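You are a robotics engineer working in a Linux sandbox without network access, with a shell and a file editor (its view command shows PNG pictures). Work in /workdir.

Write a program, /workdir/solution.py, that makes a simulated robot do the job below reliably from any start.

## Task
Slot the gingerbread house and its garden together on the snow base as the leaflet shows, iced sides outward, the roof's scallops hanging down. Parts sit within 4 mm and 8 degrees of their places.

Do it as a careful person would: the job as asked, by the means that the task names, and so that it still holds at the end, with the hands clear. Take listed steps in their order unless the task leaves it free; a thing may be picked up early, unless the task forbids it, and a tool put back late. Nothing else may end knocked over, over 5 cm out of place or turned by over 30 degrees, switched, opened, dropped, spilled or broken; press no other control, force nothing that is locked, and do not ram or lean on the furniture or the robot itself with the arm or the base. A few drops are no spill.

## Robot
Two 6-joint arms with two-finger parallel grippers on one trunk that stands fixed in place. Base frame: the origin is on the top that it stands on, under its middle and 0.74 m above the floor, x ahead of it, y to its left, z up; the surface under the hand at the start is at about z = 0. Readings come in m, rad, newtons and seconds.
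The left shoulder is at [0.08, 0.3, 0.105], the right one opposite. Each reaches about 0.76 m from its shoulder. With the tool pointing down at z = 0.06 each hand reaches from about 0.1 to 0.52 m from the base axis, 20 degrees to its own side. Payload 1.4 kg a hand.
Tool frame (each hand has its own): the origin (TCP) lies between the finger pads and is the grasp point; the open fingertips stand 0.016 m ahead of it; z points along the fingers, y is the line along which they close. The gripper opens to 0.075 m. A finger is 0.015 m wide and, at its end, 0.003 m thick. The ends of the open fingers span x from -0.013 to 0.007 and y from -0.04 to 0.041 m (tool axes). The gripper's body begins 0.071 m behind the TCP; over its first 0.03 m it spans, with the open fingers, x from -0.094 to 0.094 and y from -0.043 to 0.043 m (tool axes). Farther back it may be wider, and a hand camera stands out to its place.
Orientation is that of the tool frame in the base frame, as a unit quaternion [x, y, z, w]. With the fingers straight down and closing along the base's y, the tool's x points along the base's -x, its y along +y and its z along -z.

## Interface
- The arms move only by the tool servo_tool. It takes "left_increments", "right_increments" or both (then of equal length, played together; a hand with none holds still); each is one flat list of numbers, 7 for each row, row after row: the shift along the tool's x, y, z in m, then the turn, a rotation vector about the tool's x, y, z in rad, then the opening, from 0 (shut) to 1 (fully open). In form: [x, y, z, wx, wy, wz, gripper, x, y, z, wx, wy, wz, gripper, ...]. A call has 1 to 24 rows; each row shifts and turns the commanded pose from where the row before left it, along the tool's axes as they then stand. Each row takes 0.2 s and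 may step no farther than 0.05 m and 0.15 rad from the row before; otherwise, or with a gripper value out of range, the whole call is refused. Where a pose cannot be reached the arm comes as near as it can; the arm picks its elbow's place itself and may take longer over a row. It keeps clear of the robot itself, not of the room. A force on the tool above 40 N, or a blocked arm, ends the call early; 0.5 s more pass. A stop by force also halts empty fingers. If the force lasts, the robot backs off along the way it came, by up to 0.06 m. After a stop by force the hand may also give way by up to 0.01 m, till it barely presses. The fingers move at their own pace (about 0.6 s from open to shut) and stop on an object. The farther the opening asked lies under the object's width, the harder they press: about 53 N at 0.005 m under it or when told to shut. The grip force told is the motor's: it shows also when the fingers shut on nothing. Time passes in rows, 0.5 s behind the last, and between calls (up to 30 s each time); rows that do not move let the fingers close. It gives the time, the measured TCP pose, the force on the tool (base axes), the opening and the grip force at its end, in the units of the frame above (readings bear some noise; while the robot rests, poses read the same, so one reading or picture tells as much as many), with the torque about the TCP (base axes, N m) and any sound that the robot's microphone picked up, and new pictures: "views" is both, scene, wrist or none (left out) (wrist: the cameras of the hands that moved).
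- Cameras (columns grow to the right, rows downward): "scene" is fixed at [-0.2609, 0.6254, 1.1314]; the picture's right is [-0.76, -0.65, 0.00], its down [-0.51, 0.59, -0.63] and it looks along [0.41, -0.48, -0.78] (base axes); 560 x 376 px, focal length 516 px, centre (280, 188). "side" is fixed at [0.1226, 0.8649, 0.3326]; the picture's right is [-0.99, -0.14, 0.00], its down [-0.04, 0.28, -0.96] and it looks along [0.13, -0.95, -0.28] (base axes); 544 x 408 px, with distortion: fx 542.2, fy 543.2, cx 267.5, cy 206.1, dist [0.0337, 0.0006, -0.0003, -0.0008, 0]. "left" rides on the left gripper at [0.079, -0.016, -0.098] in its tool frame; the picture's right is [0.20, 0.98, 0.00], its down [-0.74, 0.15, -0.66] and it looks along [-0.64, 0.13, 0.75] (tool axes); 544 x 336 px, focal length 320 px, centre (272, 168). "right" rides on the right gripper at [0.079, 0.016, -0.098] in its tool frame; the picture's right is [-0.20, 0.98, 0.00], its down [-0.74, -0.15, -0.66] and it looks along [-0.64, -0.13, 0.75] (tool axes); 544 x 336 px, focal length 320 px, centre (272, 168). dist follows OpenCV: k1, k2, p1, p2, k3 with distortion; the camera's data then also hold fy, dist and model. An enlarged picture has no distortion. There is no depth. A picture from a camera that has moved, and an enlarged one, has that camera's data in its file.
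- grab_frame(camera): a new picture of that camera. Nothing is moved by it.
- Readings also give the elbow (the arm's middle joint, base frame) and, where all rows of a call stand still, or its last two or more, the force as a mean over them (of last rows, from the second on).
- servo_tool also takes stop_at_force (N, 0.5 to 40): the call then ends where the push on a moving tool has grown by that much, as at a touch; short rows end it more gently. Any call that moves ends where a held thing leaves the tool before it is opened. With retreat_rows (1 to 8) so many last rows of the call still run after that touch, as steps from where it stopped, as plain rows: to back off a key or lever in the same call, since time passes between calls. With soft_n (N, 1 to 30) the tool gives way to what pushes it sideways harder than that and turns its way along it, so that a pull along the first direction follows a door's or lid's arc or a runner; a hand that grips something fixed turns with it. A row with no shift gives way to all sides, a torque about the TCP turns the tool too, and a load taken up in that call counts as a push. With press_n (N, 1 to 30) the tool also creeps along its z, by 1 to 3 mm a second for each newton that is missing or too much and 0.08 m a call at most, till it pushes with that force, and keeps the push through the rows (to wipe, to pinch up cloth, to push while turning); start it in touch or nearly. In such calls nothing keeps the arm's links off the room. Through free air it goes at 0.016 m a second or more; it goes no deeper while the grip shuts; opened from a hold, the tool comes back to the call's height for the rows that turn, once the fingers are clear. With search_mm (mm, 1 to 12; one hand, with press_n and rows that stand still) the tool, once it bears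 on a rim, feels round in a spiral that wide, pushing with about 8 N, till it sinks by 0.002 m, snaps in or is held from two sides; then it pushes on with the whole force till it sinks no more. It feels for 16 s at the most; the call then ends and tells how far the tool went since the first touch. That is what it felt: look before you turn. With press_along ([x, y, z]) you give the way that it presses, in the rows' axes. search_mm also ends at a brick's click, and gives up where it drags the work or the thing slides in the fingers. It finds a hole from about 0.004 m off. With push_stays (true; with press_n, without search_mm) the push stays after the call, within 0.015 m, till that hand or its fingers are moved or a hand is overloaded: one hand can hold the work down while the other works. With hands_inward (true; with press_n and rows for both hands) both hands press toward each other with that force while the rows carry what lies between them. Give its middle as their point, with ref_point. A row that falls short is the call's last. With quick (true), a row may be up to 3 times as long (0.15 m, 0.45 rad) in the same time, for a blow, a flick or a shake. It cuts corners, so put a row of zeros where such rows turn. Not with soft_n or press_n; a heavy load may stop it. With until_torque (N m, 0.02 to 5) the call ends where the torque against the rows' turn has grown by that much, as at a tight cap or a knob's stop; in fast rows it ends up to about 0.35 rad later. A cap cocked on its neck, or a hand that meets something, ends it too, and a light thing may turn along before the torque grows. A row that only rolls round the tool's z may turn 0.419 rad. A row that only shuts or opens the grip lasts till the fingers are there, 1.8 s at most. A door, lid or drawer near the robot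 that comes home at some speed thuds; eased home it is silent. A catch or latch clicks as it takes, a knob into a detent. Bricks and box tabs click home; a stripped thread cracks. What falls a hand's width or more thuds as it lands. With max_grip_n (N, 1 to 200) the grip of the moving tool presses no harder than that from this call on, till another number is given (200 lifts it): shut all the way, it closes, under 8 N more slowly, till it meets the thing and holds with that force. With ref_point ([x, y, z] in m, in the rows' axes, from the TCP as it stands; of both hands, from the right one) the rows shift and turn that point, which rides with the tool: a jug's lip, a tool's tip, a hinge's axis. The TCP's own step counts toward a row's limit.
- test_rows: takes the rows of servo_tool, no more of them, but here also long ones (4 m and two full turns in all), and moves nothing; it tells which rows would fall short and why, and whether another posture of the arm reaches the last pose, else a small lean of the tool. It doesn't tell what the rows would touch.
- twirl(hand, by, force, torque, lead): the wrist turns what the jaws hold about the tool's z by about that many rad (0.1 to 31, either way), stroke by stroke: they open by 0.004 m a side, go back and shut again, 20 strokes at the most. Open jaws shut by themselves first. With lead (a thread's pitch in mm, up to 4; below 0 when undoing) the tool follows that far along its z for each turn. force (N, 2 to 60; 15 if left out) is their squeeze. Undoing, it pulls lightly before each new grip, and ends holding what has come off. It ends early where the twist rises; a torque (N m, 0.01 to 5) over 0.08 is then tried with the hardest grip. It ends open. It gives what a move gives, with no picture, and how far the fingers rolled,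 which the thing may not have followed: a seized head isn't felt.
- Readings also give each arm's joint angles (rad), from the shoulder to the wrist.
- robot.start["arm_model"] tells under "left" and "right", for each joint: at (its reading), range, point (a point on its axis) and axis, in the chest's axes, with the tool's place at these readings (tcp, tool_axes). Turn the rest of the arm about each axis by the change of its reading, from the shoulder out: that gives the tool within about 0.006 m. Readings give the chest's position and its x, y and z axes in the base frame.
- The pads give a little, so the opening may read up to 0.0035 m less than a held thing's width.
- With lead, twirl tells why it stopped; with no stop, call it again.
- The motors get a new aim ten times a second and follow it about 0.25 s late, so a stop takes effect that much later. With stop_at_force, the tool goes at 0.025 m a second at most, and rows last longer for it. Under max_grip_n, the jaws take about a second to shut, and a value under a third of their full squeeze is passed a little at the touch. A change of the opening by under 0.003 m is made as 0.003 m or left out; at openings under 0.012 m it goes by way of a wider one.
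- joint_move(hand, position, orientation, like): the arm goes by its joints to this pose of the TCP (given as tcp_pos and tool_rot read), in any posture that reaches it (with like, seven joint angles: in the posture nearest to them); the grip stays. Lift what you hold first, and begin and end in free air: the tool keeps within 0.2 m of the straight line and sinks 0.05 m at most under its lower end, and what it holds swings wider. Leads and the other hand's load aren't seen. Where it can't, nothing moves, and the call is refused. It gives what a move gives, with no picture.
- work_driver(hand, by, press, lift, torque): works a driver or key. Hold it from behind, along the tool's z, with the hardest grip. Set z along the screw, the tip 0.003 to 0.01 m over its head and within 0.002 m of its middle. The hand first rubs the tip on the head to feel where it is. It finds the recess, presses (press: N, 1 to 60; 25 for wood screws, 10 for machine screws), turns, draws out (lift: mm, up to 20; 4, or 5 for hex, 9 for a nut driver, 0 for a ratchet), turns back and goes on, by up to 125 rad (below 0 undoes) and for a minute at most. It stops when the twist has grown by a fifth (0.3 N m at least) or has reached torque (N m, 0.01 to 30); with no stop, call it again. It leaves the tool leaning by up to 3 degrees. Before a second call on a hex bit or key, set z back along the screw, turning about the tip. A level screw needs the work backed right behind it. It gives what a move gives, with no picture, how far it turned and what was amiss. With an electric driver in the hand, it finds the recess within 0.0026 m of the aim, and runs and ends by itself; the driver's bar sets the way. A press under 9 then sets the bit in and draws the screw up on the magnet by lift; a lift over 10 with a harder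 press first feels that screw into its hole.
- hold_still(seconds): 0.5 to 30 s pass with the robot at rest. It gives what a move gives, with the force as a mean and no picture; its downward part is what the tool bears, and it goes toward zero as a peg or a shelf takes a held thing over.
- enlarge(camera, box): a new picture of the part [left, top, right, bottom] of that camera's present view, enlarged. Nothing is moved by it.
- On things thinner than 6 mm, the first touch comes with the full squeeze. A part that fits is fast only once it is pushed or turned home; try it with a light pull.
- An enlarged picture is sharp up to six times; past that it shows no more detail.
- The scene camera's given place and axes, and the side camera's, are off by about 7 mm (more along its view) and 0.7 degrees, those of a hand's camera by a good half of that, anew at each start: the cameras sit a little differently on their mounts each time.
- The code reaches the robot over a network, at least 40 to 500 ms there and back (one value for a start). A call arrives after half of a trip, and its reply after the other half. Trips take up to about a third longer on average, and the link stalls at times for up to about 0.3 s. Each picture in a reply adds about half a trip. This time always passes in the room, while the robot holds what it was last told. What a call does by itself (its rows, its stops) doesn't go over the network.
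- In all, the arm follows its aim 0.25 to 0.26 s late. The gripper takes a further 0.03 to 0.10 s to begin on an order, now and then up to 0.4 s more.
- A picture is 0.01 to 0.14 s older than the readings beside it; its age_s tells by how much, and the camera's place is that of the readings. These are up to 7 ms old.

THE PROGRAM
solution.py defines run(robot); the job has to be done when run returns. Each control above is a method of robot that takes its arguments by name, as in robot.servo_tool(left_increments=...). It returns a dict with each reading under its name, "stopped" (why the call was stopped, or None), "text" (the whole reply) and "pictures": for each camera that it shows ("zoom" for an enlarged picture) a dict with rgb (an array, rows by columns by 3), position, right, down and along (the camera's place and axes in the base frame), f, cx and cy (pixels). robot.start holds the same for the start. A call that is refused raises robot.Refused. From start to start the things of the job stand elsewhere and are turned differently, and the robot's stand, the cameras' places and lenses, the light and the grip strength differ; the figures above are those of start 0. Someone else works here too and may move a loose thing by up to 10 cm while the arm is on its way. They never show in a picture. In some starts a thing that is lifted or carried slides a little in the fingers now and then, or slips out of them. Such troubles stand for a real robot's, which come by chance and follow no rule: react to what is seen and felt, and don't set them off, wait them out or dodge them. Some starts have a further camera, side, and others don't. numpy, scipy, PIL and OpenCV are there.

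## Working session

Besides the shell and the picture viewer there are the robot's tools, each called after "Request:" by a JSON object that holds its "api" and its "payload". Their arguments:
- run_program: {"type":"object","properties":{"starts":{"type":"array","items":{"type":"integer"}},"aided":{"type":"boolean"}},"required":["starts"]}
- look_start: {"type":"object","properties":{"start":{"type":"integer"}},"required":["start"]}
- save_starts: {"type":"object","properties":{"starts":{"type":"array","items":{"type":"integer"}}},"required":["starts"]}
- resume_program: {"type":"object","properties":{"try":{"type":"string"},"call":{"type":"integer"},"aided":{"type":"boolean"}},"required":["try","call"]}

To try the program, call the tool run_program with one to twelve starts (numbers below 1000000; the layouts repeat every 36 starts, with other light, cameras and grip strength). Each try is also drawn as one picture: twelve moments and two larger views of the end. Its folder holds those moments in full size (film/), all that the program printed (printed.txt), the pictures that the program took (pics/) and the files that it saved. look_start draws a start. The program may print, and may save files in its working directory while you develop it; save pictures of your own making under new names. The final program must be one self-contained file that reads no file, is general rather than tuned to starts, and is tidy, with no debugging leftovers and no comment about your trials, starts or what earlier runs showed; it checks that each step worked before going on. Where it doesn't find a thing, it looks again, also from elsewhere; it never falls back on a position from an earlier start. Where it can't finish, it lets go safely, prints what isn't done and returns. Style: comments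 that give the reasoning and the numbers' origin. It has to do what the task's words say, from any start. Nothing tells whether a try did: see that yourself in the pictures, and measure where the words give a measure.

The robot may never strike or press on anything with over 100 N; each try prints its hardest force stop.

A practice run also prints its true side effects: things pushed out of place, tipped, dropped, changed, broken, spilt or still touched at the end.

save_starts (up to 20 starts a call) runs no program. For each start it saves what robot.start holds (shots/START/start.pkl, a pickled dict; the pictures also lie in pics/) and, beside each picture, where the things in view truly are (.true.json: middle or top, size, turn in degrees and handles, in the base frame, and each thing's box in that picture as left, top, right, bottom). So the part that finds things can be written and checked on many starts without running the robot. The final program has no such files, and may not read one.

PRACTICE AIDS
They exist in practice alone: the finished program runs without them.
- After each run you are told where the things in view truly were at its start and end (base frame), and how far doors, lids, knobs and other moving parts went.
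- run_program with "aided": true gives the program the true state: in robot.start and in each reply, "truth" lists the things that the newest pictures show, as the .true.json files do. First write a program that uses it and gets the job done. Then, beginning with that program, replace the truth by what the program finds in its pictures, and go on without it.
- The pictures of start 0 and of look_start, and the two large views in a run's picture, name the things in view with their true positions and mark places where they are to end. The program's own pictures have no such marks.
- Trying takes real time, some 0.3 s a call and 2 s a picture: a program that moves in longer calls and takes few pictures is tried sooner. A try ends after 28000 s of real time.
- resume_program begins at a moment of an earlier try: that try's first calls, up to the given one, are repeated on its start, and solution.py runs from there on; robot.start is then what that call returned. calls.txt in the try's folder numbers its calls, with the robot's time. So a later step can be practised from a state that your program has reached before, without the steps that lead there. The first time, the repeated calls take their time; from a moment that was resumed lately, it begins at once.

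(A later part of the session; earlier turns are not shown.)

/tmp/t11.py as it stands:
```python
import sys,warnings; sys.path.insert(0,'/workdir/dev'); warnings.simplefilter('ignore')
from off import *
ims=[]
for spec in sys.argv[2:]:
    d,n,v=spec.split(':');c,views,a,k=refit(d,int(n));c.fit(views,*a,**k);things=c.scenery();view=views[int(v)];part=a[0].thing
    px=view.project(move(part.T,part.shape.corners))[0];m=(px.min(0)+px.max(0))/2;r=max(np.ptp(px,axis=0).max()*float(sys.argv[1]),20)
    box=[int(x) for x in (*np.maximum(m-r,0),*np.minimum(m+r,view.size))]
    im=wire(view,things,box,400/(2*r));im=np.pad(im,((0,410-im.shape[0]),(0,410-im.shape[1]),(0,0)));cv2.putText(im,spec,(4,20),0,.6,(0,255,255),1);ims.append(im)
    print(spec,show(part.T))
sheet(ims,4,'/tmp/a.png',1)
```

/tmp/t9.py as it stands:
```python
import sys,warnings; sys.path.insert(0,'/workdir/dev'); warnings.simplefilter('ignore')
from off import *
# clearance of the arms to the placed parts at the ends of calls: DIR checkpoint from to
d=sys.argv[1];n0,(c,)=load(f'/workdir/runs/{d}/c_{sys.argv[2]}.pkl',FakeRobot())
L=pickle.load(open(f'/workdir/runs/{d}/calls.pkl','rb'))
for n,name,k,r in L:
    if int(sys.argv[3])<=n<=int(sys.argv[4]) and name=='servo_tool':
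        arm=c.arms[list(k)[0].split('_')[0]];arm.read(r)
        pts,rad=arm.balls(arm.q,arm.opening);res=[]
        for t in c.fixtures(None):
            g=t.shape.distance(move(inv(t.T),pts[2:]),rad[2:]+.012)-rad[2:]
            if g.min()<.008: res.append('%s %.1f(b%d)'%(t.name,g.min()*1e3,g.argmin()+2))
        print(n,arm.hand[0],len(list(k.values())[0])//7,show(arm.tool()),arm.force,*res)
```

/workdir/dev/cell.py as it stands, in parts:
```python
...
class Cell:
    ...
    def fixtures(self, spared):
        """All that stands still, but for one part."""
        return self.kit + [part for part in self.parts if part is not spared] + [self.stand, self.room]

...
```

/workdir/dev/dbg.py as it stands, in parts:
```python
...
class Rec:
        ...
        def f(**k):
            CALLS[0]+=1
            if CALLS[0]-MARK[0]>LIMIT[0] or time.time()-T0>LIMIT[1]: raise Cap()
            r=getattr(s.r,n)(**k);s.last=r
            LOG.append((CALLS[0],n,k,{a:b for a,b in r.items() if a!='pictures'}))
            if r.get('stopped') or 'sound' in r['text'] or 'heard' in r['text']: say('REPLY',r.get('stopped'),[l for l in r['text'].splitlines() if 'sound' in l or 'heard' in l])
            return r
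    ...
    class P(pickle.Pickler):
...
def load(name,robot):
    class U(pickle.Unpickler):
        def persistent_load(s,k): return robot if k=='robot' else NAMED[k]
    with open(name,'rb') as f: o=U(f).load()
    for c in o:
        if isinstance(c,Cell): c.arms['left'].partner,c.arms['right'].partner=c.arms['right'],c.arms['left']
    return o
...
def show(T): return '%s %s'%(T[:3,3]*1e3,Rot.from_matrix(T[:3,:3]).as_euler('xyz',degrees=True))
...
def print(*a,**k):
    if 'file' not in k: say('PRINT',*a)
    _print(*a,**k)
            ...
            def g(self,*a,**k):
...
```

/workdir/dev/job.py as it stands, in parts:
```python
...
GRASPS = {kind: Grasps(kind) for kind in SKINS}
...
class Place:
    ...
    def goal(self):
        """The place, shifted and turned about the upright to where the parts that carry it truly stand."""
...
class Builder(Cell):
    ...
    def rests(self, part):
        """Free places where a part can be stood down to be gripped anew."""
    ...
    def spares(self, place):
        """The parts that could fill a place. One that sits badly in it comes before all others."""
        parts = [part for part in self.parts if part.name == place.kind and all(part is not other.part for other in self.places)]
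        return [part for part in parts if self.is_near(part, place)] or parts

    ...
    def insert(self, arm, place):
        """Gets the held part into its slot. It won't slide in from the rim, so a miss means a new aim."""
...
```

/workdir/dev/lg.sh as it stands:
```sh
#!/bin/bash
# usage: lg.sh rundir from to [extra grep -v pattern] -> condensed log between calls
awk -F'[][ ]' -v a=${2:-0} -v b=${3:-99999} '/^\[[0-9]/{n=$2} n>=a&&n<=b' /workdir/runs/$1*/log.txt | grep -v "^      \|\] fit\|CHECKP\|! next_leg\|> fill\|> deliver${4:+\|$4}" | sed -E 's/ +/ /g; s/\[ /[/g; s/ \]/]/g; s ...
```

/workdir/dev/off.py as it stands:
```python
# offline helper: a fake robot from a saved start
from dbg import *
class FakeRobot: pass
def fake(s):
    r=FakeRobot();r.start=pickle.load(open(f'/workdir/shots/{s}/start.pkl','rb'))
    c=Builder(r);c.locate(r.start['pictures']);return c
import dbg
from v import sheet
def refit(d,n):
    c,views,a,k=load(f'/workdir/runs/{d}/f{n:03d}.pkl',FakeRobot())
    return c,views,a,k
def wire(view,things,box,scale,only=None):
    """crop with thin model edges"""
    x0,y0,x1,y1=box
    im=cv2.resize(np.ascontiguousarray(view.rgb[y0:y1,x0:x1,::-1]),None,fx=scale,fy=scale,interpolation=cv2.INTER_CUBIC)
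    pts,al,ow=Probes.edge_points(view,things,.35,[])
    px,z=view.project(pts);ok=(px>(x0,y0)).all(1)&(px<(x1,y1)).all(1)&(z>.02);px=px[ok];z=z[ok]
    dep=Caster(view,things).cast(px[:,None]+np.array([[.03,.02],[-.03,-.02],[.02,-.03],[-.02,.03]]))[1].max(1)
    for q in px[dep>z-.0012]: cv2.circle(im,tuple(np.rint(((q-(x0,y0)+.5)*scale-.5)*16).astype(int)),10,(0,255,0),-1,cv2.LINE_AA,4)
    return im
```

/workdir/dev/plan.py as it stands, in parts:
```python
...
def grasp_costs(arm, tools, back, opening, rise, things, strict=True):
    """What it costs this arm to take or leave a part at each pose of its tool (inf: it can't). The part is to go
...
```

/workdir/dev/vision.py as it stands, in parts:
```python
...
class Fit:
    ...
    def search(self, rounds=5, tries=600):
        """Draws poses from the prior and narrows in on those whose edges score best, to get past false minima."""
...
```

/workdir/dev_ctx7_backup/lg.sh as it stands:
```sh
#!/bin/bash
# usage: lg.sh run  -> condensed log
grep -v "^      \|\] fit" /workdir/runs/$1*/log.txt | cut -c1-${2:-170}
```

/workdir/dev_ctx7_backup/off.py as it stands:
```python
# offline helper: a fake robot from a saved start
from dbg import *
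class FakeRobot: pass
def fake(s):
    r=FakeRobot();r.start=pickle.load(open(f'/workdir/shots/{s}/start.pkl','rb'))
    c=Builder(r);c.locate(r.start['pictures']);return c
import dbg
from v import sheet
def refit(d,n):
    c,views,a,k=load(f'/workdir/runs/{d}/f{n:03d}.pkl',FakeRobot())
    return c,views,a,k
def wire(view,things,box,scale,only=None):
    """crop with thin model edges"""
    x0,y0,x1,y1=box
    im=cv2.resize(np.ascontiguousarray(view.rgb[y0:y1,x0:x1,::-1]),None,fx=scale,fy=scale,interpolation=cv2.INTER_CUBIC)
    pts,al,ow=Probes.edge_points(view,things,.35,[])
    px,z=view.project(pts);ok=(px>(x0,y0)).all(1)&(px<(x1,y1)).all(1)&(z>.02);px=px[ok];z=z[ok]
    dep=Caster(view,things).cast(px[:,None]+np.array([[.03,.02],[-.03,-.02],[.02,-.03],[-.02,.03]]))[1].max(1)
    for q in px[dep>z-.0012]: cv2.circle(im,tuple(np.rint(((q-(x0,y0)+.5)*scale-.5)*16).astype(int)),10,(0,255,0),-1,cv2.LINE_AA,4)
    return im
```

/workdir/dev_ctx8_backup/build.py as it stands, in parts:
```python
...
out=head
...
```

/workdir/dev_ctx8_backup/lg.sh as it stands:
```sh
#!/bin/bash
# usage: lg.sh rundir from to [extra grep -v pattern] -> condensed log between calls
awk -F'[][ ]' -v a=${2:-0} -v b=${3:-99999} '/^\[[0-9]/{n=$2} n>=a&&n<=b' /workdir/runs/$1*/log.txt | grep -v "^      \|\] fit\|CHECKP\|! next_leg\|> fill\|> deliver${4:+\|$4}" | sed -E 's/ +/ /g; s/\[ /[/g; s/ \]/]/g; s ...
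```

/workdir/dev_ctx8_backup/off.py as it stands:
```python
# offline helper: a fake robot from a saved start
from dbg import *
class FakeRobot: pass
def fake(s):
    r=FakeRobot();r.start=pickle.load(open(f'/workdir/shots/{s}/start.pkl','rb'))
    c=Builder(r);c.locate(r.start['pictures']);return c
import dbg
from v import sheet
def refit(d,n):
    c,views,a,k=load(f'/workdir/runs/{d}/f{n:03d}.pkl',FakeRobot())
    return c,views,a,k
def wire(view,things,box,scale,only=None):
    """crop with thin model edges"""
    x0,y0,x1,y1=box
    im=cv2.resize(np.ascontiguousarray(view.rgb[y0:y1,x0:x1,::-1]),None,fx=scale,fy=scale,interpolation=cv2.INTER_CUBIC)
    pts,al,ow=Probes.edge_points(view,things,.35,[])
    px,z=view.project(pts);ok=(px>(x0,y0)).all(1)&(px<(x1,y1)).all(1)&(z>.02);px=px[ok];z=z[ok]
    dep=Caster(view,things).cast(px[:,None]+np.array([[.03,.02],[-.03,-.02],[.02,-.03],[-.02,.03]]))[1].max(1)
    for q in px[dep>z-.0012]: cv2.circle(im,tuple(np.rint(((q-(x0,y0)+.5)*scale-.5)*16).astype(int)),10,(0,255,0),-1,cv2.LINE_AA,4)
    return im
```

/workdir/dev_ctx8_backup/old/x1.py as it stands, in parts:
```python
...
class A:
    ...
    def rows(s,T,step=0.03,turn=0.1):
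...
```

```bash
cd /workdir/dev; grep "^\[\(795\|801\|805\|821\|843\|870\|875\) .*] fit" ../runs/051_start1/log.txt | cut -c1-40; grep -n "REPLY" ../runs/051_start2/log.txt | cut -c1-150;  grep "^\[\(848\|852\|856\) .*] fit" ../runs/051_start2/log.txt | cut -c1-40; python3 /tmp/t11.py 0.9 $(for n in $(grep "^\[\(801\|821\|843\|870\) .*] fit" ../runs/051_start1/log.txt | awk '{print $4}'); do echo 051_start1:$n:1 051_start1:$n:0; done)
```

```text
[795 1805] fit 125 1.5s x2 share 0.49 | 
[801 1816] fit 126 1.5s x2 share 0.35 | 
[805 1826] fit 127 1.3s x2 share 0.42 | 
[821 1858] fit 130 2.7s x2 share 0.29 | 
[843 1907] fit 134 1.6s x2 share 0.30 | 
[870 1965] fit 138 1.8s x2 share 0.32 | 
[875 1977] fit 139 3.6s x2 share 0.11 | 
426:[553 1089] REPLY None ['heard: crash']
[848 1667] fit 146 0.3s x2 share 0.04 | 
[856 1681] fit 148 0.1s x1 share 0.00 | 
051_start1:126:1 [394.9  25.3 147.6] [-0.9  2.2  0.2]
051_start1:126:0 [394.9  25.3 147.6] [-0.9  2.2  0.2]
051_start1:130:1 [395.1  25.2 145. ] [-1.1  3.4  0.3]
051_start1:130:0 [395.1  25.2 145. ] [-1.1  3.4  0.3]
051_start1:134:1 [395.7  25.4 145.2] [-0.9  0.9  0.2]
051_start1:134:0 [395.7  25.4 145.2] [-0.9  0.9  0.2]
051_start1:138:1 [397.8  25.9 144. ] [-1.2  0.7  0.3]
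051_start1:138:0 [397.8  25.9 144. ] [-1.2  0.7  0.3]
```

View /tmp/a.png

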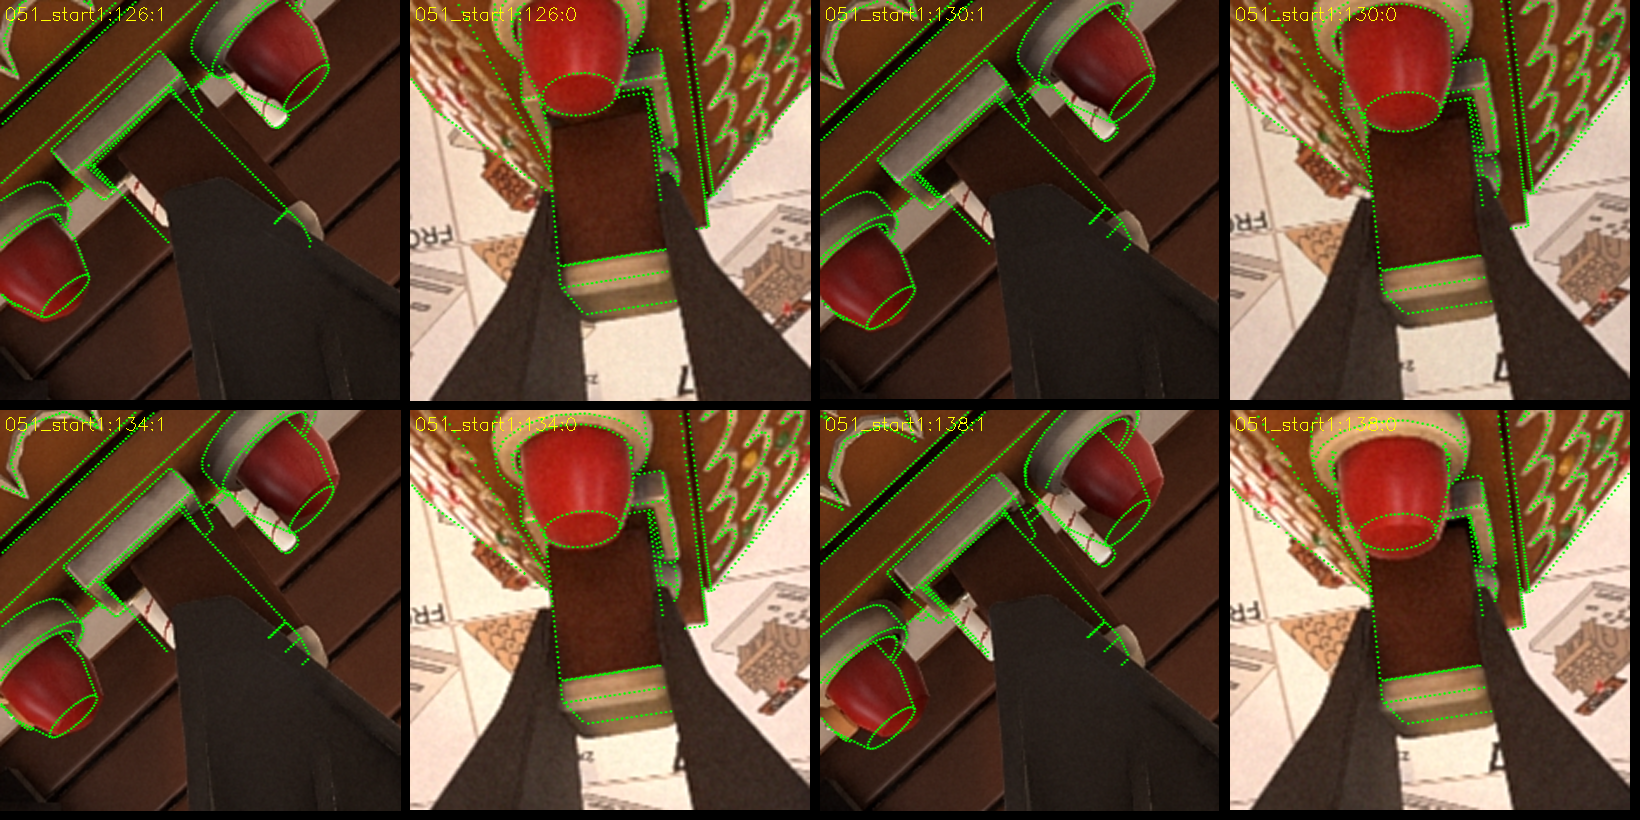

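```bash
cd /workdir/dev; grep -A2 "] fit 12[2-7] " ../runs/051_start1/log.txt | sed -E 's/ +/ /g; s/ d\[[^]]*\]//g' | cut -c1-200 | grep -v "^--\|> "; ./lg.sh 051_start2 545 570 | cut -c1-150;  python3 /tmp/t9.py 051_start2 08 546 560 | sed -E 's/ +/ /g' | cut -c1-150
```

```text
[769 1753] fit 122 0.2s x1 share 0.63 | right f320 0.77
 chimney 0.63 at [ 218.7 -333.2 8.2] [ 1.5 -1. -135.8] sd [ 0.9 0.2 0.4 6.6 9.6 10.7]
[774 1758] fit 123 0.5s x2 share 0.34 | right f320 0.74
 chimney 0.23 at [ 218.7 -333.2 8.2] [ 1.5 -1. -135.8] sd [ 1. 0.3 0.4 7.9 9.6 13. ]
[787 1792] fit 124 2.0s x2 share 0.36 | right f320 0.81 | left f768 0.42 | left f320 0.80
 chimney 0.36 at [398.6 25.4 160.1] [ 0. -3. 0.5] sd [0.2 0.2 0.2 3.9 9.8 4.1]
 ridge 0.64 at [394.4 25.8 133.3] [0.3 0. 0.1] sd [0.1 0.1 0.1 2.6 1.6 3. ] seat
[795 1805] fit 125 1.5s x2 share 0.49 | right f320 0.76 | left f768 0.44 | left f320 0.81
 chimney 0.49 at [394. 26.6 147.2] [-0.5 2.5 0.4] sd [0.2 0.2 0.1 3.9 7.7 4.1]
 ridge 0.60 at [394.7 25.7 133.3] [ 0.5 -0. 0.3] sd [0.1 0.1 0.1 2.6 1.5 2.8] seat
[801 1816] fit 126 1.5s x2 share 0.35 | right f320 0.79 | left f768 0.44 | left f320 0.82
 chimney 0.35 at [394.4 25.4 147.3] [-0.8 3.3 0.2] sd [0.2 0.2 0.2 3.9 9. 4.1]
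 ridge 0.59 at [394.6 25.6 133.3] [0.5 0. 0.2] sd [0.1 0.1 0.1 2.6 1.5 2.5] seat
[805 1826] fit 127 1.3s x2 share 0.42 | right f320 0.80 | left f769 0.45 | left f320 0.81
 chimney 0.42 at [394.9 25.9 146.7] [-1. 2.9 0.3] sd [0.2 0.2 0.2 3.9 8.4 4.2]
 ridge 0.60 at [395.7 25.7 133.2] [ 0.2 -0.1 0.3] sd [0.1 0.1 0.1 2.5 1.5 2.6] seat
545 polish 97 gumdrop 0.59 x1 [425.4 24.1 140.2] [0.4 3.3 0.]
545 > confirm (8) back gumdrop [425.4 24.1 140.2] [0.4 3.3 0.] 
545 > inspect (11) right tcp [370.8 35.4 206.8] [151.9 4.4 110.5] open 32.3 F0.1 
545 ===== front gumdrop
545 > next_leg (0) front gumdrop right [287.7 -247.4 8.4] [-0.1 0. 60.1] -> front gumdrop [364. 25. 141.3] [0. 0. 0.] grasp [-3.4 0. 24.6] [180. -15. 
550 > approach (5) right tcp [282.3 -257. 55.8] [179.7 -14.8 59.6] open 32.3 F0.0 
553 REPLY None ['heard: crash']
556 > pinch (1) right tcp [286. -249.6 33.9] [179.7 -14. 36.] open 17.4 F0.1 0.10
558 > pinch (1) right tcp [286.2 -249.9 33.9] [179.7 -14. 36.] open 16.7 F1.6 1.60
560 > pinch (1) right tcp [286.2 -249.9 33.9] [179.7 -14. 36.] open 16.4 F4.2 4.20
561 > take (11) right tcp [285.6 -249. 47.2] [179.6 -14.1 35.9] open 16.4 F3.4 
570 > look (3) r tips [-1.4 -1.5 16.2 -1.4 -1.5 16.2] rot [-0.4 0.8 -0.1] F3.8 f[-1. -3.7 -1.5] 
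570 > bring (9) r tips [-1.4 -1.5 16.2 -1.4 -1.5 16.2] rot [-0.4 0.8 -0.1] F3.8 f[-1. -3.7 -1.5] 
546 r 3 [370.7 35.4 206.8] [151.9 4.4 110.5] [0.5 0.2 0.2]
547 r 24 [ 356.1 -170.4 170.4] [160.5 1.3 89.9] [0.1 1. 1.7]
548 r 23 [ 281.7 -256.3 53.7] [-179.3 -14.6 60.3] [1.5 0.7 1.9]
550 r 1 [ 282.9 -258. 55.8] [179.6 -14.8 59.5] [ 1.9 -1.3 1.4]
551 r 7 [ 286.2 -252. 31.6] [-179.6 -14.8 59.2] [-0.4 -1.5 1.4] board 1.6(b49) man 7.1(b109) fence 4.3(b118) gumdrop 6.3(b44)
553 r 3 [ 286.8 -255.3 33.5] [177.6 -13.5 38.7] [-0.9 -1.6 0.4] board 2.9(b37) fence 0.0(b94) gumdrop 1.2(b60)
554 r 1 [ 285. -252.1 30.8] [-179.5 -13.6 35.3] [-1.7 -0.9 0. ] board 4.6(b49) fence 0.0(b94) gumdrop 5.6(b44)
555 r 1 [ 285.6 -251.6 33. ] [-179.9 -14. 35.5] [ 1. -1.3 -0.9] board 4.4(b37) fence 0.0(b94) gumdrop 5.4(b44)
556 r 2 [ 286.3 -250.6 33.9] [179.7 -14.1 35.9] [-1. -2.2 -0.5] fence 3.2(b94) gumdrop 0.0(b32)
557 r 3 [ 286.4 -251. 33.9] [179.6 -14.1 35.9] [-0.4 -0.4 0.3] board 3.7(b37) fence 0.0(b94) gumdrop 5.1(b44)
558 r 2 [ 286.5 -251. 34. ] [179.7 -14.1 35.9] [-0.1 0.3 -0.2] fence 3.5(b94) gumdrop 0.0(b32)
559 r 3 [ 286.5 -251. 34. ] [179.7 -14.1 35.9] [-0.3 0.1 0.8] board 3.8(b37) fence 0.0(b94) gumdrop 4.6(b44)
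560 r 2 [ 286.5 -251. 33.9] [179.7 -14.1 35.9] [-0.5 -0.2 1.3] fence 3.6(b94) gumdrop 0.0(b32)
```

```bash
cd /workdir/dev; grep -h "spot\|polish\|> find" ../runs/051_start0/log.txt | head -14 | sed -E 's/ +/ /g' | cut -c1-120; cat > /tmp/t5.py <<'E'
import sys,warnings; sys.path.insert(0,'/workdir/dev'); warnings.simplefilter('ignore')
from off import *
n,(c,)=load('/workdir/runs/051_start0/c_09.pkl',FakeRobot())
place=c.places[9];part=c.spares(place)[0];g=GRASPS['chimney'];things=c.fixtures(part)
print(show(part.T),g.poses.shape)
arm=c.arms['right']
for name,T,rise in [('origin',part.T,.014),('goal',place.goal(),place.rise)]+[('rest',r.T,r.rise) for r in c.rests(part)]:
    cost=grasp_costs(arm,T@g.poses,g.back,g.opening,rise,things).min(0);ok=np.isfinite(cost)
    print(name,T[:2,3],ok.sum(),sorted({int(round(np.degrees(np.arctan2(P[0,2],-P[2,2])))) for P in g.poses[0,ok]}))
E
python3 /tmp/t5.py
```

```text
[41 82] > spot (0) gumdrop 0.66 [ 371. -232.2 9. ] [ 0. 0. 88.9]
[48 106] > spot (0) gumdrop 0.66 [ 370.8 -233.7 9. ] [ 0. 0. -19.9]
[48 107] polish 15 gumdrop 0.60 x1 [ 370.9 -233.9 8. ] [ 0. -0. -19.5]
[48 107] > find (7) gumdrop [ 370.9 -233.9 8. ] [ 0. -0. -19.5] True
[48 115] > spot (0) gumdrop 0.61 [ 485.4 -352.8 9. ] [ 0. 0. 101.1]
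[56 138] > spot (0) gumdrop 0.73 [ 486.2 -354.3 9. ] [ 0. 0. 112.8]
[56 139] polish 18 gumdrop 0.47 x2 [ 485.3 -354. 8.7] [ 0. 0. 112.7]
[56 139] > find (8) gumdrop [ 485.3 -354. 8.7] [ 0. 0. 112.7] True
[56 149] > spot (0) chimney 0.54 [ 288.2 -427.1 0. ] [ 0. 0. -71.6]
[63 168] > spot (0) chimney 0.69 [ 285.4 -405.9 9.9] [79.8 90. 0. ]
[63 168] polish 21 chimney 0.68 x1 [ 290. -401.9 10.2] [175.2 89.6 84. ]
[63 168] > find (7) chimney [ 290. -401.9 10.2] [175.2 89.6 84. ] True
[ 290.  -401.9   10.2] [175.2  89.6  84. ] (4, 288, 4, 4)
origin [ 0.3 -0.4] 12 [-120, -105, 105, 120]
goal [0.4 0. ] 52 [-90, -75, -60, -45, -30, 30, 45, 60, 75, 90]
rest [ 0.2 -0.3] 52 [-30, -15, 0, 15, 30]
rest [ 0.2 -0.3] 84 [-45, -30, -15, 0, 15, 30, 45]
rest [ 0.3 -0.3] 46 [-30, -15, 0, 15, 30]
rest [ 0.3 -0.3] 62 [-45, -30, -15, 0, 15, 30, 45]
rest [ 0.3 -0.2] 56 [-45, -30, -15, 0, 15, 30, 45]
rest [ 0.3 -0.2] 54 [-45, -30, -15, 0, 15, 30, 45]
rest [0.4 0.4] 0 []
rest [0.4 0.4] 0 []
```

```bash
cd /workdir/dev; ./lg.sh 051_start5 560 720 "> dip\|> bring\|> take\|> insert\|WARN" | cut -c1-130 | grep -v "> look.*tips \[[^ ]* [^ ]* [0-9][0-9]\." | head -50; grep -B4 -A1 "PRINT front gumdrop: no free" ../runs/051_start1/log.txt | sed -E 's/ +/ /g' | cut -c1-170
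```

```text
563 > look (3) r tips [3. 1.3 8.6 3. 1.3 8.6] rot [0.1 -0.9 0.] F3.0 f[-0.2 0.4 1.1] 
567 > look (3) r tips [-0.6 -0.9 -0.1 -0.6 -0.9 -0.1] rot [-1. 1.2 -0.] F3.7 f[-2.7 0.3 3.1] 
569 > next_leg (0) back gumdrop left [280. -200. 9.] [0. 0. 45.] -> rest [420. 390. 9.] [0. 0. 0.] grasp [1.7 6.3 23.3] [180. 30. 
576 > approach (7) left tcp [269.4 -183. 53.2] [179.9 30.2 121.1] open 32.4 F0.1 
581 > pinch (1) left tcp [276.3 -195.4 32.7] [-180. 30.1 121.5] open 17.3 F0.0 0.00
583 > pinch (1) left tcp [276.2 -195.4 33.2] [-180. 30.1 121.5] open 16.5 F1.2 1.20
585 > pinch (1) left tcp [276.2 -195.4 33.3] [-179.9 30.2 121.5] open 16.2 F3.6 3.60
586 SLIDEMISS 6.6 left gumdrop [0. -0.4 -2.1]
603 > look (3) l tips [-1.1 0.5 5.1 -1.1 0.5 5.1] rot [-0.1 0.1 0.1] F3.9 f[-0.2 -0.8 -0.6] 
609 > look (3) l tips [1.5 0.2 6. 1.5 0.2 6.] rot [-0.2 -0.5 -0.] F3.6 f[0. 0.4 -0.7] 
613 > look (3) l tips [-0.7 -0.3 -2. -0.7 -0.3 -2.] rot [-0.5 0.7 0.] F4.0 f[-3.2 -1. 2.4] 
615 > next_leg (0) back gumdrop left [420. 390. 9.] [0. 0. 0.] -> back gumdrop [426. 25. 141.3] [0. 0. 0.] grasp [1.7 -6.3 23.3] [
621 > likeness (0) gumdrop [419.5 389.9 9.] [-0. -0. -2.] 0.31
624 > approach (9) left tcp [423.2 371.6 51.1] [-179.6 -29.9 102.8] open 32.4 F0.1 
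633 > pinch (1) left tcp [422.3 384.2 34.] [179. -29.5 103.8] open 17.3 F0.1 0.10
635 > pinch (1) left tcp [421.8 384.3 33.6] [179.3 -29.6 103.7] open 16.7 F2.2 2.20
645 SLIDEMISS 4.2 left gumdrop [1.2 -0.6 1.]
659 > look (3) l tips [-0.5 0. 1.5 -0.5 0. 1.5] rot [1. 1.6 0.1] F1.4 f[-1.8 2.8 -0.2] 
664 > inspect (3) left tcp [406.9 19.1 183.9] [-178.4 -29.2 14.3] open 31.6 F0.2 
664 ===== front gumdrop
664 > next_leg (0) front gumdrop right [293.2 -240.4 8.2] [-0.1 -0.1 15.5] -> rest [245. -340. 9.] [0. 0. 45.] grasp [-6.3 1.7 23.
671 > likeness (0) gumdrop [291.9 -239.6 8.1] [-0.1 -0.1 15.1] -0.03
671 ! approach Lost ['gumdrop']
671 PRINT front gumdrop: the gumdrop is not where it should be
678 > spot (0) gumdrop 0.55 [291.9 -239.6 8.1] [-0.1 -0.1 15.1]
684 > spot (0) gumdrop 0.63 [291.9 -239.6 8.1] [-0.1 -0.1 15.1]
684 polish 117 gumdrop 0.76 x1 [293.3 -240.1 7.7] [-0.2 -0.2 22.6]
684 > find (13) gumdrop [293.3 -240.1 7.7] [-0.2 -0.2 22.6] True
684 > next_leg (13) front gumdrop right [293.3 -240.1 7.7] [-0.2 -0.2 22.6] -> rest [245. -340. 9.] [0. 0. 0.] grasp [-6.3 1.7 23.
687 > approach (3) right tcp [274.2 -242.1 52.8] [-179.9 30.5 -172.6] open 32.1 F0.0 
688 SLIDEMISS 5.0 right None [0.4 1.1 2.2]
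695 > pinch (1) right tcp [285.8 -242.2 29.4] [-179.6 29.7 -172.] open 17.0 F0.0 0.00
697 > pinch (1) right tcp [285.8 -242.1 29.4] [-179.7 29.7 -172.1] open 16.2 F13.0 13.00
711 > look (3) r tips [1.1 1.1 8.9 1.1 1.1 8.9] rot [-0.3 -0.8 -0.2] F13.1 f[-0.1 -0.5 0.2] 
715 > look (3) r tips [4.5 -1.3 9.6 4.5 -1.3 9.6] rot [-0.9 -1.4 -0.4] F12.7 f[-2.3 0.7 -0.3] 
[651 1460] ===== front gumdrop
[651 1460] CHECKPOINT 08 call 651
[651 1465] > next_leg (0) front gumdrop EMPTY right [ 277.5 -219.4 8.4] [-0.1 -0. 70.1] -> rest [ 310. -340. 9.] [0. 0. 0.] grasp [ 0. 0. 25.] [-180. -0. -150.] w18
[651 1479] ! approach NoWay ['no free way']
[651 1479] PRINT front gumdrop: no free way
[651 1484] > next_leg (0) front gumdrop EMPTY right [ 277.5 -219.4 8.4] [-0.1 -0. 70.1] -> rest [ 310. -340. 9.] [0. 0. 0.] grasp [ 0. 0. 25.] [-180. -0. -150.] w18
```

```bash
cd /workdir/dev; cat > /tmp/pin.py <<'E'
import sys,glob,re,pickle,collections
R=collections.defaultdict(list)
for d in sorted(sum((glob.glob(f'/workdir/runs/{a}_start*') for a in sys.argv[1:]),[])):
    L={n:(k,r) for n,name,k,r in pickle.load(open(d+'/calls.pkl','rb')) if name=='servo_tool'};kind=None
    for l in open(d+'/log.txt'):
        m=re.search(r'> next_leg \(\d+\) (\w+ )?(wall|gable|roof|ridge|gumdrop|chimney|stick|tree|man|fence)',l)
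        if m: kind=m[2] if m[2] in('ridge','gumdrop','chimney','stick') else 'plate'
        m=re.match(r'\[(\d+) .*> pinch \(1\) (\w+) .*open ([\d.]+) F([\d.]+)',l)
        if m:
            n=int(m[1]);rows=L[n][0][m[2]+'_increments'];prev=L[max(k for k in L if k<n)][1][m[2]+'_opening']
            R[kind].append((round(rows[6]*75,1),float(m[3]),float(m[4]),round(prev*1e3,1),round(L[n][1]['t']-L[max(k for k in L if k<n)][1]['t'],1)))
for k,v in R.items():
    if k=='plate': print(k,len(v),'forces',sorted(x[2] for x in v))
    else: print(k,' '.join('%s/%s/%s'%x[:3] for x in sorted(v)))
E
python3 /tmp/pin.py 051
```

```text
plate 91 forces [0.0, 0.0, 0.1, 0.1, 0.1, 0.2, 0.2, 0.3, 0.4, 0.5, 0.7, 0.8, 0.8, 0.9, 1.3, 1.7, 1.7, 1.7, 1.8, 1.9, 1.9, 1.9, 2.8, 2.9, 3.0, 3.1, 3.1, 3.6, 3.6, 3.7, 3.9, 4.0, 4.0, 4.2, 4.3, 4.3, 4.4, 4.4, 4.6, 4.6, 4.6, 4.6, 4.8, 4.8, 4.9, 5.0, 5.0, 5.0, 5.1, 5.2, 5.2, 5.2, 5.4, 5.4, 5.4, 5.5, 5.6, 5.6, 5.6, 5.6, 5.6, 5.7, 5.8, 5.8, 5.9, 5.9, 5.9, 6.0, 6.1, 6.1, 6.2, 6.2, 6.2, 6.2, 6.3, 6.3, 6.3, 6.4, 6.4, 6.4, 6.5, 6.6, 6.6, 6.6, 6.8, 6.8, 6.9, 7.0, 7.1, 7.3, 7.6]
ridge 34.9/35.6/14.5 34.9/35.9/5.0 35.0/35.2/14.1 35.0/35.7/3.9 35.0/35.7/4.3 35.0/35.8/5.2 35.0/35.9/4.0 35.7/35.9/0.6 35.8/36.0/0.8 35.8/36.0/0.9 35.8/36.0/1.0
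gumdrop 14.6/16.0/15.5 14.7/15.7/49.5 15.1/15.1/12.4 15.4/16.2/16.2 15.6/16.2/3.6 15.6/16.2/3.8 15.6/16.2/15.3 15.6/16.4/4.0 15.6/16.4/4.2 15.6/16.6/1.8 15.7/16.0/13.1 15.7/16.7/1.4 15.8/16.2/3.1 15.8/16.2/14.3 15.8/16.4/2.7 15.8/17.4/0.1 15.9/16.4/3.3 15.9/16.5/2.9 15.9/17.6/0.0 16.0/16.6/3.0 16.0/17.4/0.1 16.0/17.8/0.0 16.1/16.2/13.0 16.1/16.5/1.1 16.1/16.5/2.8 16.1/16.7/3.0 16.2/17.2/0.7 16.2/17.6/0.1 16.2/17.6/0.2 16.3/16.5/0.1 16.3/16.7/1.5 16.3/16.7/1.6 16.4/16.5/1.2 16.4/16.6/1.3 16.4/16.6/1.4 16.4/16.6/1.8 16.4/16.7/1.7 16.4/16.7/2.2 16.4/16.8/1.7 16.5/16.7/1.4 16.5/16.8/2.6 16.6/16.7/0.8 16.6/16.8/0.6 16.6/16.8/1.1 16.7/16.7/0.2 16.7/16.7/0.4 16.7/16.7/0.6 16.7/16.7/0.7 16.7/17.4/3.8 16.8/16.8/0.0 16.8/16.8/0.1 16.8/17.0/1.2 16.9/17.0/0.4 16.9/17.0/0.7 16.9/17.1/1.6 16.9/17.2/1.7 17.0/16.9/0.7 17.0/17.2/0.4 17.0/17.2/0.5 17.1/17.0/0.0 17.2/17.2/0.0 17.3/17.4/0.0 17.3/17.4/0.1 17.4/17.3/0.0 17.4/17.3/0.1 17.4/17.5/0.0 17.4/17.5/0.1
stick 7.7/8.6/34.1 8.1/9.2/8.2 8.1/9.2/9.5 8.3/9.4/6.9 8.5/9.2/7.6 8.5/9.5/6.9 8.9/9.4/6.4 8.9/9.6/5.8 9.1/9.5/4.8 9.3/9.4/4.0 9.3/9.4/4.4 9.3/9.5/4.0 9.7/9.5/2.2 9.7/9.5/2.7
chimney 18.0/18.0/0.1 18.9/19.7/4.4 18.9/19.7/5.4 19.0/19.2/0.0 19.0/19.2/0.1 19.0/19.2/0.1 19.0/19.6/15.0 19.1/20.0/4.1 19.3/19.6/15.2 19.3/19.9/2.9 19.3/19.9/3.2 19.6/22.0/0.0
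```

```bash
cd /workdir/dev; cat > /tmp/pin2.py <<'E'
import sys,glob,re,pickle,collections
for d in sorted(sum((glob.glob(f'/workdir/runs/{a}_start*') for a in sys.argv[1:]),[])):
    L={n:(k,r) for n,name,k,r in pickle.load(open(d+'/calls.pkl','rb')) if name=='servo_tool'};kind=None;out=[]
    for l in open(d+'/log.txt'):
        m=re.match(r'\[(\d+) .*> pinch \(1\) (\w+) .*open ([\d.]+) F([\d.]+)',l)
        if m and float(m[3])>12 and float(m[4])>2.5:
            n=int(m[1]);h=m[2];rows=L[n][0][h+'_increments'];p=L[max(k for k in L if k<n)];nx=L[min(k for k in L if k>n)][1]
            out.append('%s n%d was %.1f(ask %.1f) ask %.2f,%.2f -> %s F%s dt%.2f then %.1f F%.1f'%(h[0],n,p[1][h+'_opening']*1e3,p[0][h+'_increments'][-1]*75,rows[6]*75,rows[13]*75,m[3],m[4],L[n][1]['t']-p[1]['t'],nx[h+'_opening']*1e3,nx[h+'_finger_force']))
    print(d[-10:]);print('\n'.join('  '+o for o in out))
E
python3 /tmp/pin2.py 051
```

```text
051_start0
  l n496 was 49.9(ask 50.0) ask 34.90,36.20 -> 35.6 F14.5 dt1.50 then 35.6 F14.8
  r n552 was 31.7(ask 32.0) ask 14.70,16.00 -> 15.7 F49.5 dt1.40 then 15.7 F49.0
  r n599 was 31.9(ask 32.0) ask 15.90,17.20 -> 16.4 F3.3 dt1.30 then 16.4 F3.1
  r n655 was 31.7(ask 32.0) ask 15.70,17.00 -> 16.0 F13.1 dt1.50 then 16.0 F13.5
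  r n699 was 32.0(ask 32.0) ask 16.00,17.30 -> 16.6 F3.0 dt1.10 then 16.6 F2.7
051_start1
  l n504 was 50.0(ask 50.0) ask 35.00,36.30 -> 35.2 F14.1 dt1.50 then 35.2 F14.2
  r n568 was 31.6(ask 32.0) ask 15.60,16.90 -> 16.2 F15.3 dt1.70 then 16.0 F15.5
  r n607 was 31.8(ask 32.0) ask 15.80,17.10 -> 16.2 F14.3 dt1.50 then 16.2 F14.0
  r n673 was 32.4(ask 32.0) ask 15.40,16.70 -> 16.2 F16.2 dt1.80 then 16.2 F16.4
  r n726 was 31.6(ask 32.0) ask 14.60,15.90 -> 16.0 F15.5 dt1.80 then 16.0 F15.8
  r n777 was 35.0(ask 34.0) ask 19.00,20.30 -> 19.6 F15.0 dt1.80 then 19.6 F16.4
51_start16
  l n464 was 50.0(ask 50.0) ask 35.00,36.30 -> 35.7 F4.3 dt1.20 then 35.7 F4.3
  r n520 was 32.5(ask 32.0) ask 16.50,17.80 -> 16.8 F2.6 dt1.10 then 16.8 F2.0
  r n565 was 31.8(ask 32.0) ask 15.80,17.10 -> 16.2 F3.1 dt1.20 then 16.2 F3.4
  r n619 was 31.6(ask 32.0) ask 15.60,16.90 -> 16.2 F3.8 dt1.30 then 16.2 F3.9
  l n673 was 31.6(ask 32.0) ask 15.60,16.90 -> 16.4 F4.0 dt1.20 then 16.4 F3.6
  l n719 was 32.3(ask 34.0) ask 19.30,20.60 -> 19.9 F3.2 dt1.50 then 33.9 F0.1
  l n721 was 33.9(ask 34.0) ask 18.90,20.20 -> 19.7 F5.4 dt1.20 then 19.7 F5.8
051_start2
  l n411 was 50.0(ask 50.0) ask 35.00,36.30 -> 35.8 F5.2 dt1.30 then 35.8 F4.0
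  r n454 was 50.0(ask 50.0) ask 35.00,36.30 -> 35.7 F3.9 dt1.20 then 35.7 F3.5
  r n501 was 31.8(ask 32.0) ask 15.80,17.10 -> 16.4 F2.7 dt1.20 then 16.4 F3.2
  r n560 was 31.6(ask 32.0) ask 15.60,16.90 -> 16.4 F4.2 dt1.30 then 16.4 F3.4
  r n617 was 32.3(ask 34.0) ask 19.30,20.60 -> 19.9 F2.9 dt1.30 then 33.9 F0.1
  r n619 was 33.9(ask 34.0) ask 18.90,20.20 -> 19.7 F4.4 dt1.30 then 19.7 F4.8
051_start4
  l n484 was 49.9(ask 50.0) ask 34.90,36.20 -> 35.9 F5.0 dt1.30 then 35.9 F5.2
  r n542 was 31.7(ask 32.0) ask 16.70,18.00 -> 17.4 F3.8 dt1.30 then 16.7 F1.4
  r n582 was 32.1(ask 32.0) ask 16.10,17.40 -> 16.7 F3.0 dt1.30 then 16.7 F3.8
  r n629 was 31.9(ask 32.0) ask 15.90,17.20 -> 16.5 F2.9 dt1.20 then 16.5 F3.4
  l n683 was 34.3(ask 34.0) ask 19.30,20.60 -> 19.6 F15.2 dt1.30 then 19.6 F15.3
051_start5
  l n482 was 50.0(ask 50.0) ask 35.00,36.30 -> 35.9 F4.0 dt1.30 then 35.9 F4.7
  r n542 was 32.1(ask 32.0) ask 16.10,17.40 -> 16.5 F2.8 dt1.30 then 16.5 F3.3
  l n585 was 31.6(ask 32.0) ask 15.60,16.90 -> 16.2 F3.6 dt1.30 then 16.2 F3.4
  r n697 was 32.1(ask 32.0) ask 16.10,17.40 -> 16.2 F13.0 dt1.30 then 16.2 F12.7
  r n767 was 32.1(ask 32.0) ask 15.10,16.40 -> 15.1 F12.4 dt1.60 then 15.1 F12.7
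  r n812 was 35.1(ask 34.0) ask 19.10,20.40 -> 20.0 F4.1 dt1.20 then 20.0 F4.4
```

```bash
cd /workdir/runs; python3 - <<'E'
import glob,pickle,re
for d in sorted(glob.glob('0*')):
    try: L=pickle.load(open(d+'/calls.pkl','rb'))
    except Exception: continue
    L=[x for x in L if isinstance(x[-1],dict) and 'left_opening' in x[-1]]
    top={}
    for i,x in enumerate(L):
        r=x[-1]
        for h in('left','right'):
            w,f=r[h+'_opening']*1e3,r[h+'_finger_force']
            if f>9 and w>3: top.setdefault(int(w/4)*4,[]).append(f)
        if 'crash' in r.get('text','') and i:
            p=L[i-1][-1];print(d,'CRASH',x[0],x[1],[(h[0],round(p[h+'_opening']*1e3,1),p[h+'_finger_force'],round(r[h+'_opening']*1e3,1),r[h+'_finger_force']) for h in('left','right') if min(p[h+'_opening'],r[h+'_opening'])<.06])
    if top: print(d,{k:(len(v),max(v)) for k,v in top.items()})
E
```

```text
013_start0 CRASH 38 servo_tool [('l', 21.2, 0.1, 0.0, 37.8)]
014_start0 CRASH 16 servo_tool [('l', 20.9, 0.1, 0.0, 41.2)]
016_start0 CRASH 48 servo_tool [('l', 13.9, 0.0, 5.9, 0.1)]
017_start0 CRASH 37 servo_tool [('l', 6.8, 1.4, 0.0, 37.1)]
017_start0 CRASH 55 servo_tool [('l', 6.8, 4.6, 0.0, 1.5)]
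017_start0 CRASH 69 servo_tool [('l', 20.9, 0.0, 0.0, 0.1)]
017_start0 CRASH 94 servo_tool [('l', 20.9, 0.1, 6.3, 37.2)]
017_start0 {4: (4, 43.0)}
018_start0 CRASH 96 servo_tool [('l', 40.3, 0.0, 40.3, 0.7), ('r', 7.0, 0.0, 7.0, 0.1)]
018_start0 {28: (19, 53.1)}
019_start0 CRASH 62 servo_tool [('l', 10.8, 0.1, 5.9, 0.0)]
019_start0 CRASH 84 servo_tool [('l', 11.3, 0.1, 5.9, 0.2)]
019_start0 CRASH 118 servo_tool [('l', 10.8, 0.1, 5.9, 0.0)]
019_start0 CRASH 140 servo_tool [('l', 10.8, 0.0, 6.3, 43.0)]
019_start0 {4: (1, 43.0)}
020_start0 CRASH 43 servo_tool [('l', 40.9, 0.0, 34.6, 0.0)]
020_start0 CRASH 92 servo_tool [('l', 11.5, 0.1, 5.9, 0.2), ('r', 23.9, 0.1, 23.9, 0.0)]
020_start0 CRASH 102 servo_tool [('l', 21.1, 0.0, 5.9, 0.0), ('r', 23.9, 0.0, 23.9, 0.1)]
020_start0 {8: (10, 46.5)}
021_start0 CRASH 42 servo_tool [('l', 43.0, 0.0, 28.6, 0.1)]
021_start0 CRASH 129 servo_tool [('l', 11.7, 0.1, 5.9, 0.1), ('r', 23.9, 0.1, 23.9, 0.1)]
021_start0 {8: (19, 53.3)}
022_start0 {8: (30, 34.6)}
023_start11 CRASH 97 servo_tool [('l', 11.9, 0.1, 8.0, 0.1)]
023_start11 CRASH 186 servo_tool [('l', 12.5, 0.0, 7.1, 0.0)]
023_start4 CRASH 27 servo_tool [('l', 8.6, 0.0, 6.6, 0.1)]
023_start4 CRASH 79 servo_tool [('l', 11.9, 0.2, 7.9, 0.0)]
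024_start11 CRASH 56 servo_tool [('l', 10.6, 0.0, 8.0, 0.0)]
024_start11 CRASH 128 servo_tool [('l', 9.9, 0.0, 2.8, 6.1)]
024_start11 CRASH 159 servo_tool [('l', 9.9, 0.1, 6.0, 0.1)]
024_start4 CRASH 35 servo_tool [('l', 9.9, 0.1, 7.9, 0.1)]
024_start4 CRASH 69 servo_tool [('l', 9.9, 0.1, 5.9, 0.1)]
024_start4 CRASH 86 servo_tool [('l', 9.9, 0.1, 5.9, 0.0)]
024_start4 CRASH 107 servo_tool [('l', 13.9, 0.0, 6.4, 35.7)]
024_start4 CRASH 151 servo_tool [('l', 38.7, 0.0, 35.2, 50.9)]
024_start4 {4: (1, 35.7), 32: (1, 50.9)}
025_start0 {8: (14, 30.1)}
029_start4 {4: (4, 16.4)}
038_start4 {4: (28, 10.6)}
045_start4 {8: (1, 9.2)}
046_start4 CRASH 726 servo_tool [('r', 6.8, 9.7, 7.7, 8.6)]
046_start4 {8: (1, 9.1), 4: (30, 10.3)}
047_start4 CRASH 605 servo_tool [('r', 6.6, 9.3, 5.9, 0.0)]
047_start4 {4: (4, 9.8)}
048_start4 CRASH 632 servo_tool [('r', 20.5, 0.1, 5.9, 0.1)]
048_start4 {4: (64, 19.2)}
050_start16 {8: (25, 10.0)}
051_start0 {32: (18, 15.4), 12: (16, 49.7), 16: (15, 13.8), 8: (2, 34.1)}
051_start1 CRASH 901 servo_tool [('l', 33.6, 0.0, 22.0, 0.0)]
051_start1 {32: (23, 15.0), 16: (131, 16.9), 8: (16, 9.9)}
051_start2 CRASH 553 servo_tool [('r', 32.3, 0.1, 32.3, 0.0)]
051_start4 {16: (19, 15.6)}
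051_start5 {16: (21, 13.1), 12: (16, 12.9)}
```

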